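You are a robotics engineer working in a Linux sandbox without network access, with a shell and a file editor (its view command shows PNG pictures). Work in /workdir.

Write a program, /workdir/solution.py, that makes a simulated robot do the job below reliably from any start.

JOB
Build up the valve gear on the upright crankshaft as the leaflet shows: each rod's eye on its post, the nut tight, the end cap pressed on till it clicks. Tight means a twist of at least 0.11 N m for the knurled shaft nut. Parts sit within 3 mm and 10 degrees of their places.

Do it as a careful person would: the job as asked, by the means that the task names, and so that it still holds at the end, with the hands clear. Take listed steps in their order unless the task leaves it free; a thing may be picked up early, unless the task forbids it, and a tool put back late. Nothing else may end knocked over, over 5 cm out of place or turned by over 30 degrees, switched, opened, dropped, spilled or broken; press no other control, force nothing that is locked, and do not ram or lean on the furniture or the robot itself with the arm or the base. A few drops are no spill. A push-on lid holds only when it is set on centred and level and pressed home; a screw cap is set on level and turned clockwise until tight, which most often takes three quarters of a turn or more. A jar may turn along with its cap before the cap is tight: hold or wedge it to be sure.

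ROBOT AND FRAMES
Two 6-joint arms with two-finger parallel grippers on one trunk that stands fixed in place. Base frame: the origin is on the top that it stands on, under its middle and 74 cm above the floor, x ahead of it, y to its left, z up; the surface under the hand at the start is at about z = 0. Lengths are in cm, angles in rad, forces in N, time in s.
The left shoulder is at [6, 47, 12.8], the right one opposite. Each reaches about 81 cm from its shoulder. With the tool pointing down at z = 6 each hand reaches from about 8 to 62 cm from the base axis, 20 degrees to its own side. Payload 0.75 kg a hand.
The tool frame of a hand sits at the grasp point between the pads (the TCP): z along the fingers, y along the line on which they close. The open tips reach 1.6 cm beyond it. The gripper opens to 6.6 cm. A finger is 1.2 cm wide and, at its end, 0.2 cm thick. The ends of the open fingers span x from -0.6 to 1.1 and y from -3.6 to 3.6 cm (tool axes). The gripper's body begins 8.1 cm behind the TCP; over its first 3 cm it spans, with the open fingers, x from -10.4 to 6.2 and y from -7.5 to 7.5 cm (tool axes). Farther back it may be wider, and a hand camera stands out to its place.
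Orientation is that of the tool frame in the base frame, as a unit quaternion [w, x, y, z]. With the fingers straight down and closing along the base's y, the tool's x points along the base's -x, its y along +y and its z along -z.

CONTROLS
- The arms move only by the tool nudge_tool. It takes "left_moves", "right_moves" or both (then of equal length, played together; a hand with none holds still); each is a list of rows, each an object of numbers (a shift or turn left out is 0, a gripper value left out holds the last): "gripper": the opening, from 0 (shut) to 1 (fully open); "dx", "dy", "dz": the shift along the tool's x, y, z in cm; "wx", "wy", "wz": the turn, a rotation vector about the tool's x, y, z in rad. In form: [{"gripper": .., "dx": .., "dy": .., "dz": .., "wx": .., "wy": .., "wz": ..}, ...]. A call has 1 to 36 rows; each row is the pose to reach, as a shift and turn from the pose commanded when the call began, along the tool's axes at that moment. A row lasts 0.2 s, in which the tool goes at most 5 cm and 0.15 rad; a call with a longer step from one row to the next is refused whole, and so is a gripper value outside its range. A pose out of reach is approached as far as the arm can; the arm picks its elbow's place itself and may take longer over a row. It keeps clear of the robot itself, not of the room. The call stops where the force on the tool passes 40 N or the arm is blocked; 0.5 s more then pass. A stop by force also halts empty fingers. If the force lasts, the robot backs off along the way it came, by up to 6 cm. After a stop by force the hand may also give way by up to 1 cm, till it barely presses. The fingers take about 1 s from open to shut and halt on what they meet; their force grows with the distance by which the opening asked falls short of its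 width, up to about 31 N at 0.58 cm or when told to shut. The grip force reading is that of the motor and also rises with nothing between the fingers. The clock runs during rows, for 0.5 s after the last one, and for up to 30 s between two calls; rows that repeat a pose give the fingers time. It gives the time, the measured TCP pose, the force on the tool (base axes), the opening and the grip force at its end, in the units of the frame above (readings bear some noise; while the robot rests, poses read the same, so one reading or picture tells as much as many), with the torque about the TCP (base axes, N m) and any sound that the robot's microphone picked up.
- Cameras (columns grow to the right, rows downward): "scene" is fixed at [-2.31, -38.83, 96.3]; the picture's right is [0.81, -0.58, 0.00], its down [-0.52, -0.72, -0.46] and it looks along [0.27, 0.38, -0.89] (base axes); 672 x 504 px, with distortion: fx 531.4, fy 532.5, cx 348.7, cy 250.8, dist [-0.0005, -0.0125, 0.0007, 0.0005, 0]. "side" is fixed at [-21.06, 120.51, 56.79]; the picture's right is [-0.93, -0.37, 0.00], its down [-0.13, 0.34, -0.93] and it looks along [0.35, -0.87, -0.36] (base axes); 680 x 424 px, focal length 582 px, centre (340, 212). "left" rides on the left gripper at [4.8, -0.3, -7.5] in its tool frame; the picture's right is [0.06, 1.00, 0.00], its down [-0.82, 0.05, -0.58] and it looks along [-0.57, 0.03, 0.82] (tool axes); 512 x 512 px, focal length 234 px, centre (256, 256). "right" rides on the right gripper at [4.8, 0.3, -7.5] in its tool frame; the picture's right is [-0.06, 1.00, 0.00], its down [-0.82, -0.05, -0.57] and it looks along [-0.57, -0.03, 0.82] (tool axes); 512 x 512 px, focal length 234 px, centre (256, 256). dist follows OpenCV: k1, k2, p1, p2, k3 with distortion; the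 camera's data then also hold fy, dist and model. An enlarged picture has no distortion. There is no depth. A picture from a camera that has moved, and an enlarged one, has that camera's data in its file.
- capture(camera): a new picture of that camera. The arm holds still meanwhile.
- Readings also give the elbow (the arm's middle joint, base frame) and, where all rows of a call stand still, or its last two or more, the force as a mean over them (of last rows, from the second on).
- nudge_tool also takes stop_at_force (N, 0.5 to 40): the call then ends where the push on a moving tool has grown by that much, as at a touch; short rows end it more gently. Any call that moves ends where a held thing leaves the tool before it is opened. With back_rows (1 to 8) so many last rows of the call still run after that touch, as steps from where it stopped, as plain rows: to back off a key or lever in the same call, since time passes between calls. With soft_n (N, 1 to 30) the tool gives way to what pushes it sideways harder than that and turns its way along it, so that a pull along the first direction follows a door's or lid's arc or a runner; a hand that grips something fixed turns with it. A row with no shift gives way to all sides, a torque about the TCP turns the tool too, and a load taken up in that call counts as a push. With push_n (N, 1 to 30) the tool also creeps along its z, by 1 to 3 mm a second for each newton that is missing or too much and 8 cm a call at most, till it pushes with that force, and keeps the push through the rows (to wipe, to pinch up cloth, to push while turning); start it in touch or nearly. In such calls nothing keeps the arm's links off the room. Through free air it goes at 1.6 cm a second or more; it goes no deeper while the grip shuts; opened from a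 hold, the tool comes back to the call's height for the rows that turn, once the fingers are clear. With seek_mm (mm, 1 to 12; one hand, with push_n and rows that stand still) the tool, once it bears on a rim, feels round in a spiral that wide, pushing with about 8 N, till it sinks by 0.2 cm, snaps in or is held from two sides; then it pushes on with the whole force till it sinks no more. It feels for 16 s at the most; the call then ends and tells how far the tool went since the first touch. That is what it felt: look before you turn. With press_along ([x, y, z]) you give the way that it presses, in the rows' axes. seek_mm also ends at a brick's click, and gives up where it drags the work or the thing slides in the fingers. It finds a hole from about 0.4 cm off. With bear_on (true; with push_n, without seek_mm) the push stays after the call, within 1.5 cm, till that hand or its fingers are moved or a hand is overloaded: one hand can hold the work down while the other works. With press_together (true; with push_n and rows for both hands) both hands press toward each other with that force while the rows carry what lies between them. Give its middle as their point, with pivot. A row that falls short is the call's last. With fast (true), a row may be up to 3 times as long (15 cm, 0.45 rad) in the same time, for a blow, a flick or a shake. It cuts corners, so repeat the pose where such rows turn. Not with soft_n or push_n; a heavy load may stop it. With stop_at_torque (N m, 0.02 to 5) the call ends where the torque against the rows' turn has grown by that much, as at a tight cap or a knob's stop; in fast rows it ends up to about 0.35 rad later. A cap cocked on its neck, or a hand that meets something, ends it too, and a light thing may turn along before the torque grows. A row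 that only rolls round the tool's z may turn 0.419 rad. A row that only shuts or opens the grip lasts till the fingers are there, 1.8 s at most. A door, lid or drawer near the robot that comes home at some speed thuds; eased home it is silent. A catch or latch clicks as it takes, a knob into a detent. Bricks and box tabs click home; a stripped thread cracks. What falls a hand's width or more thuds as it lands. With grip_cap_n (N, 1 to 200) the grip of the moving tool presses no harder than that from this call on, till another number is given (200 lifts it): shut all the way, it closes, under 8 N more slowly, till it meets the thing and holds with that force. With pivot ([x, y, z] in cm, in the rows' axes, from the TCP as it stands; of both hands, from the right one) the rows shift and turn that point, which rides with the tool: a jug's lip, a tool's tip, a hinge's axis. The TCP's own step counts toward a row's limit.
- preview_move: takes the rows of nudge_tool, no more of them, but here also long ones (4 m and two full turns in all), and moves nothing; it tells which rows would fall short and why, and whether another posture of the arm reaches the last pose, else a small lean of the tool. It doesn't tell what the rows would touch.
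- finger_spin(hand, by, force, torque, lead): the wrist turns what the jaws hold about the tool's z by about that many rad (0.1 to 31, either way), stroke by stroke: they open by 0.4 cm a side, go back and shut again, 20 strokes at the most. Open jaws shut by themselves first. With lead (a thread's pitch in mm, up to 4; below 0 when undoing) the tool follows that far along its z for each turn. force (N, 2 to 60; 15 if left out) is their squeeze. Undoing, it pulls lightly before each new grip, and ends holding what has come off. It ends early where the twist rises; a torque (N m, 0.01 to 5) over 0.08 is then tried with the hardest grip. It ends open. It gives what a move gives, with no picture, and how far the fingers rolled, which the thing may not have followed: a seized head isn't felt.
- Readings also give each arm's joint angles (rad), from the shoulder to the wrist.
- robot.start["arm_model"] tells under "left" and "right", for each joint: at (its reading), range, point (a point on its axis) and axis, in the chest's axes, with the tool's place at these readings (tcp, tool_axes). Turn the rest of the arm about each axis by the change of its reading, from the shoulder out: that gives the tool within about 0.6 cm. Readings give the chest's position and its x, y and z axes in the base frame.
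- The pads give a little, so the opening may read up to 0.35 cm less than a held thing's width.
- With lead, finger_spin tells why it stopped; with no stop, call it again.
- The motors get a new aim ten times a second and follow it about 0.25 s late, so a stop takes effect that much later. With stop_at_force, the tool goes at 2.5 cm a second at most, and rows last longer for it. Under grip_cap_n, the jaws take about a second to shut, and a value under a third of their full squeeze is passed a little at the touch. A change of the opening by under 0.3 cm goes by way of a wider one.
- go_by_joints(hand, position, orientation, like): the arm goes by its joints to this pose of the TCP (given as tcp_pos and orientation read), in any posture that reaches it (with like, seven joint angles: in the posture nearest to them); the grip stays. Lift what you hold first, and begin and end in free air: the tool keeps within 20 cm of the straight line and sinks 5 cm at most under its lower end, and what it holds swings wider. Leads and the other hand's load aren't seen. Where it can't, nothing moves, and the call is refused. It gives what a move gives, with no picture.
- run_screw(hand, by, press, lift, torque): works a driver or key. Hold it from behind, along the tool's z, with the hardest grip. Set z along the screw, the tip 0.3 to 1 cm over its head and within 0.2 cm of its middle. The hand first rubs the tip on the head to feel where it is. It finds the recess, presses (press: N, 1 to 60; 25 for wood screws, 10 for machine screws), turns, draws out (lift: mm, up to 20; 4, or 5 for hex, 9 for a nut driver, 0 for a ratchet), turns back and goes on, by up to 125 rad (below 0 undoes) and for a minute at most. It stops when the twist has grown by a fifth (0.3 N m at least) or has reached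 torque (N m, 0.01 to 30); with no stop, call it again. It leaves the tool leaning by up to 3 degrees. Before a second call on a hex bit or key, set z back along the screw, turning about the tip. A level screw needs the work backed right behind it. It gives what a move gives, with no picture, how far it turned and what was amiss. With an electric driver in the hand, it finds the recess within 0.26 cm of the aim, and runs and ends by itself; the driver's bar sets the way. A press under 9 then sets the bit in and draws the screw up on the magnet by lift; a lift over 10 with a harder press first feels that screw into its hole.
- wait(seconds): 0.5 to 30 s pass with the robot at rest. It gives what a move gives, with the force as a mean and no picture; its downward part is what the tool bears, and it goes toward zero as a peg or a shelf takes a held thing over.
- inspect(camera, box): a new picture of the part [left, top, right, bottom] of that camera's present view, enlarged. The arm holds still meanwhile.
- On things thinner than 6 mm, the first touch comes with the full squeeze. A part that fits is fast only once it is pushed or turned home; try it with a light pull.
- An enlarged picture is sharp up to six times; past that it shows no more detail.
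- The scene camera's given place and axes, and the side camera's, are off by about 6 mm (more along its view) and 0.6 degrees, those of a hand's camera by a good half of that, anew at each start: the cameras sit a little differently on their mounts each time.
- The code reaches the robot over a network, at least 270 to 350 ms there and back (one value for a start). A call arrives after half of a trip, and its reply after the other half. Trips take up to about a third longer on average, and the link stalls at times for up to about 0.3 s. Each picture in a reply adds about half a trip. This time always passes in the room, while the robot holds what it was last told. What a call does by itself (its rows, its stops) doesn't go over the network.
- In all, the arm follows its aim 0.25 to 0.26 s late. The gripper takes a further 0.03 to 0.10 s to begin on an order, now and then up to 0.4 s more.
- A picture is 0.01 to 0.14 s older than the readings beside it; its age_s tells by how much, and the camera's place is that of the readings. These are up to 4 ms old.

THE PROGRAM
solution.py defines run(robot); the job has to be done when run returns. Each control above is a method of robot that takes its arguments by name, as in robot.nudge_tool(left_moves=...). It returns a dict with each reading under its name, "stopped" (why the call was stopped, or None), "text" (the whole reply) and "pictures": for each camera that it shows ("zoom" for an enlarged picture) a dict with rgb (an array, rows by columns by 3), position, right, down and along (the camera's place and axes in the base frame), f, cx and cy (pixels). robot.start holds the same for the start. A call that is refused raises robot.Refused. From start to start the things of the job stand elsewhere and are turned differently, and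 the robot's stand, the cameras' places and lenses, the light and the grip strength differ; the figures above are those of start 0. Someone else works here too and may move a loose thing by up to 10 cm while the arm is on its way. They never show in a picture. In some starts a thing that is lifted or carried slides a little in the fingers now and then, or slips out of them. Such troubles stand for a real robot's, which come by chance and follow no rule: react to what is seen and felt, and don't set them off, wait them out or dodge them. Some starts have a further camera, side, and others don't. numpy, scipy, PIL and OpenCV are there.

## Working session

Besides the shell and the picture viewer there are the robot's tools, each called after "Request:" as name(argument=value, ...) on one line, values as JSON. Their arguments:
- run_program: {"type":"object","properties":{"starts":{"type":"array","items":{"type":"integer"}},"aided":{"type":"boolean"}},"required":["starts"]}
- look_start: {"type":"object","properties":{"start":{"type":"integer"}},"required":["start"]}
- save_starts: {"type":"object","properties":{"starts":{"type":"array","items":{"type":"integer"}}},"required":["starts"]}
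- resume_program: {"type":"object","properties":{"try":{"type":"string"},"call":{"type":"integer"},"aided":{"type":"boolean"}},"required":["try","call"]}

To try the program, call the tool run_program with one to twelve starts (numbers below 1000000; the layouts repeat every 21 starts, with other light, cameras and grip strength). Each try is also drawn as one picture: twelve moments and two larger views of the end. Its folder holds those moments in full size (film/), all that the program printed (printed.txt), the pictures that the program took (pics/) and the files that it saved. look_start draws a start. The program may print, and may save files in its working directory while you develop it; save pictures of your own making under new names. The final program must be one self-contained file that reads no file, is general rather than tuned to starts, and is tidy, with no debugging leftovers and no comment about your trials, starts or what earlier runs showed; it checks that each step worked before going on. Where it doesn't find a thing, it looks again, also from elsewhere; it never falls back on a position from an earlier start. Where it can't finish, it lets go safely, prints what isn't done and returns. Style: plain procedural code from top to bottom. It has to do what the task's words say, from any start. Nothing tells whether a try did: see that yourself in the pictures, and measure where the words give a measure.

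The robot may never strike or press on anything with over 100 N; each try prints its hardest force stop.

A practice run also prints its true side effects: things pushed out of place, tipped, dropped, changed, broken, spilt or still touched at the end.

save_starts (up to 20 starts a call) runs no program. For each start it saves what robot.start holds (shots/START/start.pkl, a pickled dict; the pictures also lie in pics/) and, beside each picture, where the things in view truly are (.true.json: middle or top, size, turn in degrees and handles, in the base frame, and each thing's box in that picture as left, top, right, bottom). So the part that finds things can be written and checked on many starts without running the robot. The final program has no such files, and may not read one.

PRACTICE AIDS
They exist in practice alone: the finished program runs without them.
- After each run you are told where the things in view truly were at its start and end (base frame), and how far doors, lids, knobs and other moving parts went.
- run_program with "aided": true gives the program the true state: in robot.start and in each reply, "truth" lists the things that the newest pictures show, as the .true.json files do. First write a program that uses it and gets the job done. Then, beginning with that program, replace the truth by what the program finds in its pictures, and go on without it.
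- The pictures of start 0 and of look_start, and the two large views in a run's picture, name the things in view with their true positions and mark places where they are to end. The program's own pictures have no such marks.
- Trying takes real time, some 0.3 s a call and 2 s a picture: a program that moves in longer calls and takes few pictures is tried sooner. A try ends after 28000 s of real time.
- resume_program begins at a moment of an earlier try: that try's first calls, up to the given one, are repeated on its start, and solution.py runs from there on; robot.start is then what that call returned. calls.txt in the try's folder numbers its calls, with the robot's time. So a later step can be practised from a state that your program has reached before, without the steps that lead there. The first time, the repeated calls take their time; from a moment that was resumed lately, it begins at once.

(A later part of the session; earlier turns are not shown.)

```bash
cd /workdir && sed -n 561,1100p solution.py
```

```text
    half = np.arccos(SHAFT_FLAT / SHAFT_RADIUS)
    a = np.pi + np.linspace(half, 2 * np.pi - half, 30)
    solids = [PLATE["solids"][0], (disc(0, 0, 2.3), PLATE_TOP, 7.7, ""),
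              (SHAFT_RADIUS * np.c_[np.cos(a), np.sin(a)], SHAFT_FOOT, SHOULDER_TOP, "s"),
              (disc(0, 0, STUD_RADIUS), SHOULDER_TOP, STUD_TOP - 0.1, "s")]
    marks = flat_ring(SHAFT_RADIUS, SHAFT_FLAT, SHOULDER_TOP) + [(0, 0, 0.3, STUD_TOP)]
    for x, y, top in POSTS.values():
        solids += [(disc(x, y, 0.54), PLATE_TOP, top, "ts"), (disc(x, y, 0.242), top, top + PIN_LENGTH - 0.11, "s")]
        marks.append((x, y, 0.123, top + PIN_LENGTH))
    return {"solids": solids, "marks": marks}


def part(solids, marks, *, height, width, tips, radius, rings, colours, face=0.87, centre=(0, 0), keyed=False, length=0,
         even=True, lead=0.0, least=0.55):
    """width: between the fingers; tips: the fingertips' height; centre: where they grip; radius: the outline round it;
    rings: a height and the circles there by which it is spotted; face: the radius at which its colour shows;
    even: whether its outline is the same at any turn;
    lead: its head start over parts that look like a piece of it; least: the share of its edges that a fit must find."""
    return {"solids": solids, "marks": marks, "height": height, "width": width, "tips": tips, "radius": radius,
            "rings": rings, "colours": colours.split(), "face": face, "centre": np.array(centre, float), "keyed": keyed,
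            "length": length, "even": even, "lead": lead, "least": least}


def sheave(x, y, colours):
    return part([(disc(x, y, 1.75), 0, 0.2, "t"), (disc(x, y, 1.4), 0.2, 1.2, "tbs")], flat_ring(BORE, BORE_FLAT, 1.2),
                height=1.2, width=2.8, tips=0.45, radius=1.75, rings=(1.2, 1.4), colours=colours, face=1.15, centre=(x, y),
                keyed=True, even=False)


def rod(length, colours):
    shank = np.array([[1.7, -0.575], [length - 0.5, -0.343], [length - 0.5, 0.343], [1.7, 0.575]])
    solids = [(disc(0, 0, 1.8), 0, 0.9, "t"), (disc(length, 0, 0.64), 0, 0.9, "t"), (shank, 0.1, 0.8, "t"),
              (box(-0.77, 0.77, 1.5, 2.37), 0.1, 0.86, "t"), (box(-0.77, 0.77, -2.37, -1.5), 0.1, 0.86, "t")]
    return part(solids, [(0, 0, 1.42, 0.9), (length, 0, 0.288, 0.9)], height=0.9, width=1.05, tips=0.2, radius=length - 2.2,
                rings=(0.9, 1.8, 1.42), colours=colours, centre=(3.0, 0), keyed=True, length=length, even=False)


PARTS = {
    "bush": part([(disc(0, 0, 0.95), 0, 0.95, ""), (disc(0, 0, 1.3), 0.95, 1.16, "t"), (disc(0, 0, 1.26), 1.16, 1.2, "t")],
                 [(0, 0, 0.62, 1.2)], height=1.2, width=2.6, tips=0.5, radius=1.3, rings=(1.2, 1.28, 0.62), colours="gold glare"),
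    "bright sheave": sheave(0, THROW, "grey glare"),
    "black sheave": sheave(0, -THROW, "dark grey"),
    "brass sheave": sheave(THROW, 0, "gold glare"),
    "bronze rod": rod(7.2, "gold glare"),
    "green rod": rod(5.8, "green"),
    "collar": part([(disc(0, 0, 1.975), 0, 0.2, "t"), (disc(0, 0, 1.11), 0.2, 1.06, "tbs"), (disc(0, 0, 1.07), 1.06, 1.1, "t")],
                   [(0, 0, BORE, 1.1)], height=1.1, width=2.2, tips=0.42, radius=2.0, rings=(0.2, 1.975),
                   colours="grey dark glare", lead=0.12),
    "flywheel": part([(disc(0, 0, 2.83), 0, 1.4, "t")], flat_ring(BORE, BORE_FLAT, 1.4) + [(0, 0, 2.255, 1.4), (0, 0, 1.107, 1.4)],
                     height=1.4, width=5.7, tips=0.45, radius=2.85, rings=(1.4, 2.83, 2.255), colours="green", face=1.7,
                     keyed=True, lead=0.2),
    "coupling": part([(disc(0, 0, 1.5), 0, 1.0, "ts")],
                     flat_ring(BORE, BORE_FLAT, 1.0) + [(0, 1.225, 0.162, 1.0), (0, -1.225, 0.162, 1.0)],
                     height=1.0, width=3.0, tips=0.3, radius=1.5, rings=(1.0, 1.5, 0.62), colours="dark grey", keyed=True,
                     even=False),
    "nut": part([(disc(0, 0, 1.122), 0, 1.2, "t")], [(0, 0, 0.43, 1.2)], height=1.2, width=2.25, tips=0.4, radius=1.15,
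                rings=(1.2, 1.11, 0.43), colours="gold glare", face=0.75, least=0.4),
    "cap": part([(disc(0, 0, 0.81), 0, 0.7, "ts"), (disc(0, 0, 0.72), 0.7, 1.15, "")], [(0, 0, 0.658, 1.3)], height=1.6,
                width=1.6, tips=0.25, radius=0.8, rings=(0.8, 0.8), colours="gold glare", face=0.45, lead=-0.05),
}
SHEAVES = ("bright sheave", "brass sheave", "black sheave")


def turned_shape(name, discs, rings=()):
    """A round part with all the edges it may show in any posture: discs (radius, bottom, top) and rings on both faces."""
    x, y = PARTS[name]["centre"]
    return {"solids": [(disc(x, y, r), low, high, "tbs") for r, low, high in discs],
            "marks": [(x, y, r, z) for r in rings for z in (0, PARTS[name]["height"])]}


TUMBLED = {"bush": turned_shape("bush", [(0.95, 0, 0.95), (1.3, 0.95, 1.2)], [0.62]),
           **{name: turned_shape(name, [(1.75, 0, 0.2), (1.4, 0.2, 1.2)]) for name in SHEAVES},
           "collar": turned_shape("collar", [(1.975, 0, 0.2), (1.11, 0.2, 1.1)], [BORE]),
           "flywheel": turned_shape("flywheel", [(2.83, 0, 1.4)], [BORE, 1.107, 2.255]),
           "coupling": turned_shape("coupling", [(1.5, 0, 1.0)], [BORE]),
           "nut": turned_shape("nut", [(0.73, 0, 0.3), (1.122, 0.3, 1.2)], [0.46]),
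           "cap": {"solids": [(disc(0, 0, 0.81), 0, 0.83, "tbs"), (disc(0, 0, 0.78), 0.83, 1.2, "s"), (disc(0, 0, 0.63), 1.2, 1.44, "t")],
                   "marks": [(0, 0, 0.42, 0)]}}
TUMBLED["nut"]["marks"] += [(p, p + 0.8 * UP) for p in ring(0, 0, 1.125, 0.35, 0.5)[0]]

# The leaflet's steps: each part and its pose on the stand.
STEPS = [("bush", upright(0, 0, 8.0)),
         ("bright sheave", upright(0, 0, 9.2)),
         ("bronze rod", upright(0, THROW, 9.4, np.pi / 2)),
         ("black sheave", upright(0, 0, 10.4)),
         ("bronze rod", upright(0, -THROW, 10.6, -np.pi / 2)),
         ("collar", upright(0, 0, 11.6)),
         ("brass sheave", upright(0, 0, 12.7)),
         ("green rod", upright(THROW, 0, 12.9)),
         ("collar", upright(0, 0, 13.9)),
         ("flywheel", upright(0, 0, 15.0)),
         ("coupling", upright(0, 0, 16.4)),
         ("nut", upright(0, 0, 17.45)),
         ("cap", upright(0, 0, 18.85))]


def around(centre, radius, low=0.0, high=0.0):
    points = ring(0, 0, radius, 0, 0.8)[0] + centre
    return np.vstack([points + UP * low, points + UP * high])


def outline_points(name, T):
    model = PARTS[name]
    if model["length"]:
        shank = grid(np.arange(2.6, model["length"], 0.8), [-0.5, 0.5], [0.8])
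        return apply(T, np.vstack([around((0, 0, 0), 2.4, 0, 0.9), shank, around((model["length"], 0, 0), 0.7, 0, 0.9)]))
    return apply(T, around((*model["centre"], 0), model["radius"], 0, model["height"]))


def middle(name, T):
    return apply(T, (*PARTS[name]["centre"], PARTS[name]["height"] / 2))


def gap_to_part(name, T, points):
    """How far points on the table (x, y) lie outside a part's outline."""
    model = PARTS[name]
    if not model["length"]:
        return norm(points - middle(name, T)[:2], axis=1) - model["radius"]
    x, y = ((points - T[:2, 3]) @ about_z(heading(T))[:2, :2]).T
    return np.minimum(np.hypot(x, y) - 2.5, np.hypot(x - np.clip(x, 0, model["length"]), y) - 0.7)


def lowest_point(name, T):
    if PARTS[name]["length"]:
        return outline_points(name, T)[:, 2].min()
    solids = TUMBLED[name]["solids"] + PARTS[name]["solids"]
    return min(apply(T, (*shape[:2], z))[2] - shape[2] * np.sin(tilt(T))
               for shape, *ends, _ in solids for z in ends)


def placed_solids(model, T):
    """A model's solids at an upright pose, with no edges of their own."""
    flat = lambda points: apply(T, np.c_[points, np.zeros(len(points))])[:, :2]
    return [(disc(*flat([shape[:2]])[0], shape[2]) if shape.ndim == 1 else flat(shape), low + T[2, 3], high + T[2, 3], "")
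            for shape, low, high, _ in model["solids"]]


def built_stand():
    """The stand, with the parts that are on it hiding what lies behind them."""
    model = bare_stand()
    for name, seat in STEPS[:state["built"]]:
        model["solids"] += placed_solids(PARTS[name], seat)
    return model


def leaflet_edges():
    """The outline of the leaflet's face and of its dark panel; its frame lies under the middle of its foot."""
    marks = []
    for frame in (box(-21, 21, 0, 29.7), box(-19.5, -8.9, 0.9, 8.0)):
        corners = [(0.3 + s * np.sin(LEAFLET_LEAN), y, 0.3 + s * np.cos(LEAFLET_LEAN)) for y, s in frame]
        marks += list(zip(corners, corners[1:] + corners[:1]))
    return {"solids": [], "marks": marks}


def finger_edges(opening):
    marks = []
    for s in (1, -1):
        front, back = np.array([0.77, s * opening / 2, 1.55]), np.array([-0.155, s * opening / 2, 1.55])
        outer = front + (0, s * 0.395, 0)
        marks += [(front, back), (back, back + (-1.476, s * 0.416, -4)), (outer, outer + (0.6, s * 1.32, -3))]
    return {"solids": [], "marks": marks}


# ---------------------------------------------------------------- keeping clear of things

TRAVEL_HEIGHT = 25.0


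def grid(xs, ys, zs):
    return np.stack(np.meshgrid(xs, ys, zs), -1).reshape(-1, 3)


HAND_BODY = np.vstack([grid([-2.2, 0.2, 2.7], np.linspace(-7.5, 7.5, 11), [-8.1, -11]),
                       grid([4.2, 6.2], [-1.5, 0, 1.5], [-6.8, -9.5]),
                       grid([-4, -6, -8.2, -10.4], [-2.6, -0.9, 0.9, 2.6], [-10, -14]),
                       grid([-3.5, 0, 3.5], [-3.5, 0, 3.5], [-14, -17, -20, -23])])


def finger_points(opening):
    points = grid([-0.4, 0.9], [0, 0.5, 1], [TIP, 0.8, -0.2, -1.5, -3, -4.5, -6, -7.5])
    back = TIP - points[:, 2]
    points[:, 0] += np.sign(points[:, 0]) * 0.1 * back
    points[:, 1] = opening / 2 + 0.1 * back + points[:, 1] * (0.25 + 0.33 * back)
    return np.vstack([points, points * [1, -1, 1]])


def arm_points(hand, q, opening):
    T, elbow, wrist = links(hand, q + state[hand]["errors"][:6])
    forearm = wrist + np.outer(np.linspace(0, 1, 12), elbow - wrist) - 3.5 * UP
    own = [HAND_BODY, finger_points(opening)]
    if state[hand]["holds"]:
        own.append(outline_points(state[hand]["holds"], state[hand]["held"]))
    return np.vstack([apply(T, np.vstack(own)), forearm])


def pillars():
    """Upright cylinders (x, y, radius, bottom, top) round the stand, its rods, and the robot's mast and feet."""
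    local = [(0, 0, 0.9, 0, STUD_TOP + 0.6), (0, 0, 3.0, SHAFT_FOOT, SHOULDER_TOP + 0.4), (0, 0, 2.2, 0, SHAFT_FOOT)]
    for x, y, top in POSTS.values():
        local += [(x * k, y * k, 0.9, top - 1 if k < 1 else 0, top + PIN_LENGTH) for k in (0.5, 0.75, 1)]
    local = np.array(local)
    local[:, :2] = apply(state["stand"], np.c_[local[:, :2], local[:, 3]])[:, :2]
    return np.vstack([local, [(0, 0, 3.0, 0, 100), (0, 0, 6.2, 0, 9), (6, 47, 7.0, 0, 12), (6, -47, 7.0, 0, 12)]])


def clearance(hand, q, opening=FULL_OPENING, floor=None):
    """How far the arm stays from the stand, the mast, the leaflet, the walls and a given height, and its body from the trays."""
    points, around = arm_points(hand, q, opening), pillars()
    beside = np.hypot(points[:, :1] - around[:, 0], points[:, 1:2] - around[:, 1]) - around[:, 2]
    above = np.maximum(points[:, 2:] - around[:, 4], around[:, 3] - points[:, 2:])
    gaps = np.where((beside > 0) & (above > 0), np.hypot(beside, above), np.maximum(beside, above))
    x, y, z = apply(inv(state["leaflet"]), points).T
    off_face = z * np.sin(LEAFLET_LEAN) - x * np.cos(LEAFLET_LEAN)
    leaflet = np.max([off_face, -off_face - 4, -x, abs(y) - 21, z - 26.5], axis=0) - 0.6
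    waist, shoulder = q[:2] + state[hand]["errors"][:2]
    elbow_out = 30 * np.sin(-shoulder) * np.sin(waist) + 5.5 * abs(np.cos(waist)) + 2 * abs(np.sin(waist))
    walls = min(points[:, 1].min() + 53, 2 * (8.6 - elbow_out) + 20 * (hand == "left"))
    gap = min(gaps.min(), leaflet.min(), walls, points[:len(HAND_BODY), 2].min() - 1.2)
    return gap if floor is None else min(gap, points[:, 2].min() - floor)


def effort(a, b):
    return (abs(b - a) * [1.4, 1.4, 1.1, 1, 1, 0.6]).max() + 0.1 * abs(b - a).sum()


def some_posture(hand, start, goal, dice):
    """A random posture with the fingers more or less down, its waist and wrist roll between those of two others."""
    while True:
        waist, roll = (start + (goal - start) * np.clip(dice.uniform(-0.7, 1.7, 6), 0, 1))[[0, 5]]
        way = about_z(-SIDE[hand] * (waist + dice.normal(0, 0.05)))[:, 0]
        place = np.r_[(SHOULDER[hand] + dice.uniform(22, 55) * way)[:2], dice.uniform(9, 32)]
        q = solve(hand, hand_down(hand, place, np.arctan2(-way[1], -way[0]), dice.uniform(-0.4, 0.7)))
        if q is not None:
            return np.r_[q[:5], roll]


def route(hand, start, goal, margin=2.5):
    """Postures to go through, joint by joint, so that the arm keeps clear of things; None if there are none."""
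    opening, dice = state[hand]["width"], state["dice"]
    room = lambda q: clearance(hand, q, opening, floor=2.5)
    tight = [(q, room(q)) for q in (start, goal)]

    def clear(a, b):
        count = int(effort(a, b) / 0.06) + 2
        for i in sorted(range(1, count + 1), key=lambda i: i * 0.618 % 1):
            q = a + (b - a) * i / count
            if room(q) < min(margin, *(gap - 0.2 + 1.6 * margin * effort(end, q) for end, gap in tight)):
                return False
        return True

    def shortened(path):
        far = next(i for i in range(len(path) - 1, 0, -1) if i == 1 or clear(path[0], path[i]))
        return [path[far]] + (shortened(path[far:]) if far < len(path) - 1 else [])

    if clear(start, goal):
        return [goal]
    vias = sorted((some_posture(hand, start, goal, dice) for _ in range(150)), key=lambda q: effort(start, q) + effort(q, goal))
    for via in vias[:60]:
        if clear(start, via) and clear(via, goal):
            return [via, goal]
    trees = [[start]], [[goal]]
    for attempt in range(1200):
        grown, other, wish = trees[attempt % 2], trees[1 - attempt % 2], some_posture(hand, start, goal, dice)
        branch = min(grown, key=lambda path: effort(path[-1], wish))
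        q = branch[-1] + (wish - branch[-1]) * min(1, dice.uniform(0.1, 0.8) / effort(branch[-1], wish))
        if clear(branch[-1], q):
            grown.append(branch + [q])
            meeting = min(other, key=lambda path: effort(path[-1], q))
            if clear(q, meeting[-1]):
                return shortened((branch + [q] + meeting[::-1])[::1 - 2 * (attempt % 2)])
    return None


def travel(hand, goal):
    """Goes by a clear way to the joint readings goal; more gently with a part in the fingers, the arm stretched or little room."""
    roomy = route(hand, state[hand]["q"], goal)
    path = roomy or route(hand, state[hand]["q"], goal, 1.2)
    if path is None:
        raise Trouble("no clear way for the %s arm" % hand)
    for q in path:
        if state[hand]["holds"] or min(q[2], state[hand]["q"][2]) < 1.0 or not roomy:
            follow(hand, [q], 3.0 if roomy else 1.5)
        else:
            swing(hand, q)


def gets_to(hand, goal):
    """Tries to take an empty hand to the joint readings goal; returns whether it got there."""
    try:
        travel(hand, goal)
    except Trouble:
        swing(hand, state[hand]["q"])
        return False
    return True


def park(hand):
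    home = hand_down(hand, (40, 37 * SIDE[hand], TRAVEL_HEIGHT), np.pi)
    if norm((tool_pose(hand) - home)[:3, 3]) > 4:
        travel(hand, solve(hand, home))


def make_way(hand):
    park(HANDS[1 - HANDS.index(hand)])


# ---------------------------------------------------------------- looking, and learning the arms' errors

def behind_fingers(hand, opening=None):
    """A test of which points in the hand camera's frame the fingers hide."""
    mount, half = camera_mount(hand), (opening or state[hand]["width"]) / 2

    def covered(seen):
        ray = apply(mount, seen) - mount[:3, 3]
        out = np.zeros(len(seen), bool)
        for x, reach in ((-1.5, -1.7), (-0.7, 0.4), (-0.25, TIP), (0.3, TIP), (0.9, TIP), (1.3, -0.5), (2.0, -3.5)):
            t = (x - mount[0, 3]) / np.minimum(ray[:, 0], -1e-6)
            p = mount[:3, 3] + t[:, None] * ray
            out |= (t < 1.05) & (p[:, 2] < reach) & ((abs(p[:, 1]) > half - 0.12 + 0.1 * (TIP - p[:, 2])) | (p[:, 2] < -5.5))
        return out
    return covered


def behind(model, T, also):
    """A test of which points in a camera's frame are hidden by a model at the pose T, or by what another test knows."""
    back = inv(T)
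    return lambda seen: hidden(apply(back, seen), back[:3, 3], model["solids"]) | also(seen)


def behind_hand(hand):
    """A test of which points in the hand camera's frame the fingers, or the part in them, hide."""
    name = state[hand]["holds"]
    return behind(PARTS[name], inv(camera_mount(hand)) @ state[hand]["held"], behind_fingers(hand)) if name else behind_fingers(hand)


def behind_work(hand):
    """A test of which points in the hand camera's frame the empty hand, the stand or the leaflet hides."""
    camera, normal = camera_pose(hand), np.array([np.cos(LEAFLET_LEAN), 0, -np.sin(LEAFLET_LEAN)])
    fingers = behind_fingers(hand, state[hand]["width"] - 0.7)
    nearer = behind({"solids": built_stand()["solids"][1:]}, inv(camera) @ state["stand"], fingers)
    T = inv(state["leaflet"]) @ camera

    def covered(seen):
        points, eye = apply(T, seen), T[:3, 3]
        through = eye + (points - eye) * (eye @ normal / ((eye - points) @ normal + 1e-9))[:, None]
        return nearer(seen) | ((points @ normal > 0) & (abs(through[:, 1]) < 21) & (through[:, 2] < 26.5))
    return covered


def photograph(hand, points=None, margin=1.15):
    """A picture by the hand's camera, enlarged on these points of the room if any are given."""
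    if points is None:
        return state["robot"].capture(camera=hand)["pictures"][hand]
    at = pixels(state[hand]["lens"], apply(inv(camera_pose(hand)), points))
    half = float(np.clip(np.ptp(at, axis=0).max() / 2 * margin, 43, 255))
    x, y = np.clip((at.min(0) + at.max(0)) / 2, half, 511 - half).tolist()
    return state["robot"].inspect(camera=hand, box=[x - half, y - half, x + half, y + half])["pictures"]["zoom"]


def viewpoint(hand, target, distance, lean, roll, sway=0.0, ahead=0.2):
    """Joint readings that put target at a distance from the camera, in the clear part of its picture."""
    way = outward(hand, target)
    R = turn(sway * way) @ hand_down(hand, target, np.arctan2(-way[1], -way[0]) + roll, lean)[:3, :3]
    return solve(hand, pose(target - R @ (MOUNT[hand][:3, 3] + distance * np.array([-np.sin(ahead), 0, np.cos(ahead)])), R))


def search_stand(picture, camera, covered):
    """The best match for the stand in a picture: its score and its pose in the room."""
    centre, size, cell = np.array([30, 0, PLATE_TOP]), 160, 0.4
    spectrum = smooth_spectrum(plan_view(picture, camera, centre, size, cell, covered), 0.7)
    guesses = []
    for yaw in np.radians(np.arange(-180, 180, 4)):
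        scores = match_map(spectrum, PLATE, camera, centre, upright(*centre[:2], 0, yaw), cell)
        row, column = np.unravel_index(scores.argmax(), scores.shape)
        guesses.append((scores.max(), *(centre[:2] + (np.array([column, row]) - size // 2) * cell), 0, yaw))
    found = []
    for guess in sorted(guesses, reverse=True)[:4]:
        T = fit([picture], PLATE, inv(camera) @ upright(*guess[1:]), 8, 0.3, (1, 1, 1, 0.06, 0.06, 0.06), covered, 1.5)[0]
        T, score, _ = fit([picture], built_stand(), T, 5, 0.2, (0.5, 0.5, 0.5, 0.04, 0.04, 0.04), covered)
        found.append((score, camera @ T))
    return max(found, key=lambda f: f[0])


def adjust():
    """Least squares for the joints' zero errors, the cameras' seats and the stand's place, from all sightings.
    Returns how badly each sighting agrees with the result."""
    spread = np.r_[np.tile([0.035] * 6 + [0.35] * 3 + [0.006] * 3, 2), 100, 100, 100]
    x = np.r_[state["left"]["errors"], state["right"]["errors"], state["stand"][:2, 3], heading(state["stand"])]

    def misfit(x, hand, q, seen):
        errors = x[12 * HANDS.index(hand):][:12]
        camera = to_pose(errors[6:]) @ MOUNT[hand]
        if q is None:
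            return to_vector(inv(seen) @ inv(camera))
        return to_vector(inv(seen) @ inv(links(hand, q + errors[:6])[0] @ camera) @ upright(x[24], x[25], 0, x[26]))

    for _ in range(3):
        H, pull = np.diag(spread ** -2.0), -np.r_[x[:24], 0, 0, 0] * spread ** -2.0
        for hand, q, seen, weight in state["sightings"]:
            r, J = misfit(x, hand, q, seen), np.zeros((6, 27))
            for i in [*range(12 * HANDS.index(hand), 12 * HANDS.index(hand) + 12), 24, 25, 26]:
                J[:, i] = (misfit(x + 1e-5 * np.eye(27)[i], hand, q, seen) - r) / 1e-5
            H, pull = H + J.T @ weight @ J, pull - J.T @ weight @ r
        x = x + np.linalg.solve(H, pull)
    state["left"]["errors"], state["right"]["errors"], state["stand"] = x[:12], x[12:24], upright(x[24], x[25], 0, x[26])
    return [misfit(x, *sighting) @ weight @ misfit(x, *sighting) for *sighting, weight in state["sightings"]]


def stand_corners():
    return apply(state["stand"], np.vstack([grid([-4.8, 7.8], [-9.5, 9.5], [0]), [(0, 0, STUD_TOP)],
                                            [(x, y, top + PIN_LENGTH) for x, y, top in POSTS.values()]]))


def sight_stand(hand, first):
    """Fits the stand in a new picture and notes the sighting; drops any that is at odds with the others."""
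    picture, camera, covered = photograph(hand, None if first else stand_corners(), 1.3), camera_pose(hand), behind_fingers(hand)
    for T in (None if first else state["stand"], None):
        T = inv(camera) @ (search_stand(picture, camera, covered)[1] if T is None else T)
        T = fit([picture], PLATE, T, 16, 0.3, (1, 1, 1, 0.04, 0.04, 0.04), covered, 1.5)[0]
        T, score, doubt = fit([picture], bare_stand(), T, 6, 0.15, (0.5, 0.5, 0.5, 0.04, 0.04, 0.04), covered)
        if score > 0.72 and norm((camera @ T - state["stand"])[:3, 3]) < 7:
            state["sightings"].append((hand, state[hand]["q"], T, inv(doubt + np.diag([0.06] * 3 + [0.002] * 3) ** 2)))
            misfits = [misfit * (q is not None) for misfit, (_, q, *_) in zip(adjust(), state["sightings"])]
            if stand_sightings(hand) > 3 and max(misfits) > 30:
                del state["sightings"][np.argmax(misfits)]
                adjust()
            return


def stand_sightings(hand):
    return sum(other == hand and q is not None for other, q, *_ in state["sightings"])


def sight_fingers(hand, picture):
    """Fits the open fingers in a picture, which shows where the camera sits on the hand."""
    fits = [fit([picture], finger_edges(state[hand]["width"]), inv(shifted(MOUNT[hand], shift)), 8, 0.1, [0.3] * 3 + [0.004] * 3)
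            for shift in grid([-0.5, 0, 0.5], [-0.3, 0.3], [-0.5, 0, 0.5])]
    T, score, doubt = max(fits, key=lambda f: f[1])
    if score > 0.78:
        state["sightings"].append((hand, None, T, inv(doubt + np.diag([0.04] * 3 + [0.01] * 3) ** 2)))
        adjust()
    return score > 0.78


def calibrate(hand, wanted):
    """Views the stand in postures that differ widely, which shows how far the arm's readings are off."""
    target, tried = apply(state["stand"], (0, 0, 5)), []
    fingers_seen = sight_fingers(hand, state["robot"].start["pictures"][hand])
    make_way(hand)
    while len(tried) < wanted + 6 and (stand_sightings(hand) < wanted or not fingers_seen):
        first = stand_sightings(hand) == 0
        views = [viewpoint(hand, target, distance, lean, roll, sway) for distance in (26, 31)
                 for lean in (-0.15, 0.1, 0.35, 0.6) for roll in (-2.4, -1.2, 0, 1.2, 2.4) for sway in (-0.25, 0, 0.25)]
        views = [q for q in views if q is not None and clearance(hand, q) > (5 if first else 3)]
        if not views:
            break
        if first:
            q = sorted(views, key=lambda q: norm(q - state[hand]["q"]))[min(3 * len(tried), len(views) - 1)]
        else:
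            q = max(views, key=lambda q: min(norm((q - old) * [2, 2, 2, 1.5, 1.5, 0.6]) for old in tried))
        tried.append(q)
        if gets_to(hand, q):
            sight_stand(hand, first)
            fingers_seen = fingers_seen or sight_fingers(hand, photograph(hand))
    if stand_sightings(hand) < 2:
        raise Trouble("the %s hand's camera does not make out the stand" % hand)


def start_views():
    """The first pictures, each with its camera's pose and a test of what the fingers hide."""
    pictures = state["robot"].start["pictures"]
    return ([(pictures[hand], camera_pose(hand, state[hand]["first"]), behind_fingers(hand, FULL_OPENING)) for hand in HANDS]
            + [(pictures["scene"], given_pose(pictures["scene"]), None)])


def find_stand():
    """Finds the stand in the first pictures, or else in new ones from higher up."""
    views = start_views()
    for hand, yaw in zip(HANDS * 3, (0, 0, 0.8, -0.8, -0.8, 0.8)):
        score, T = max((search_stand(*view) for view in views), key=lambda f: f[0])
        if score > 0.62:
            state["stand"] = upright(T[0, 3], T[1, 3], 0, heading(T))
            return
        slide(hand, hand_down(hand, (28, 18 * SIDE[hand], TRAVEL_HEIGHT + 1), np.pi + yaw, 0.15))
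        views = [(photograph(hand), camera_pose(hand), behind_fingers(hand))]
    raise Trouble("the stand is not found")


LEAFLET_PLACES, LEAFLET_TURNS = grid(np.arange(38, 66, 0.7), np.arange(-45, 45, 0.7), [0]), np.radians(np.arange(-10, 11, 2))


def leaflet_scores(picture, camera):
    """For each turn and place of the leaflet, the share of its edges that a picture has."""
    points, ways = edges(leaflet_edges(), np.array([-20, 0, 30]), 1.3)
    field, scores = fft.ifft2(smooth_spectrum(edge_field(tones(picture, 0.7)), 2.0)), []
    for yaw in LEAFLET_TURNS:
        at, ahead = (pixels(picture, apply(inv(camera), LEAFLET_PLACES[:, None] + p @ about_z(yaw).T))
                     for p in (points, points + 0.1 * ways))
        use, along = inside(picture, at), (ahead - at) @ [1, 1j]
        columns, rows = np.rint(at * use[..., None]).astype(int).transpose(2, 0, 1)
        scores.append(-(field[rows, columns] * np.conj(along) ** 2 / (abs(along) ** 2 + 1e-9) * use).real.mean(1))
    return np.array(scores)


def place_leaflet(scores):
    """Notes the leaflet's likeliest pose, so that the hands keep off it; returns its lead over all other places."""
    i, j = np.unravel_index(scores.argmax(), scores.shape)
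    state["leaflet"] = upright(*LEAFLET_PLACES[j], LEAFLET_TURNS[i])
    return scores.max() - scores[:, norm(LEAFLET_PLACES - LEAFLET_PLACES[j], axis=1) > 8].max()


def first_leaflet_scores():
    return sum(leaflet_scores(picture, camera) for picture, camera, _ in start_views())


def find_leaflet():
    """Looks toward the back of the table, from one place after another, until the leaflet behind the work is made out."""
    scores = first_leaflet_scores()
    for hand, (x, y) in zip(HANDS[::-1] * 2, ((24, -10), (24, 10), (38, -24), (38, 24))):
        make_way(hand)
        q = solve(hand, hand_down(hand, (x, y, TRAVEL_HEIGHT + 3), np.pi, 0.2))
        if q is not None and clearance(hand, q) > 2.5 and gets_to(hand, q):
            scores += leaflet_scores(photograph(hand), camera_pose(hand))
            if place_leaflet(scores) > 0.25:
                return

# ---------------------------------------------------------------- finding and measuring the parts

def flat_scores(picture, model, T):
    """For each turn of a part about its axis, in steps of 3 degrees, how clearly the picture has the bore's flat there."""
    a, radii = np.radians(np.arange(0, 360, 3)), np.arange(0.42, 0.7, 0.01)
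    points = np.stack([np.outer(np.cos(a), radii), np.outer(np.sin(a), radii), np.full((120, len(radii)), model["height"])], -1)
    view = np.log(tones_at(picture, apply(T, points), 1.4))
    slope = norm(np.gradient(view, axis=1), axis=2)
    slope = slope / (slope.max(1, keepdims=True) + 0.02)
    span = np.arange(-11, 12)
    columns = np.rint((BORE_FLAT / np.cos(np.radians(3 * span)) - 0.42) / 0.01).astype(int)
    rows = (np.arange(120)[:, None] + 60 + span) % 120
    return (slope[rows, columns] - slope[:, 18:23].max(1)[rows]).mean(1)
```

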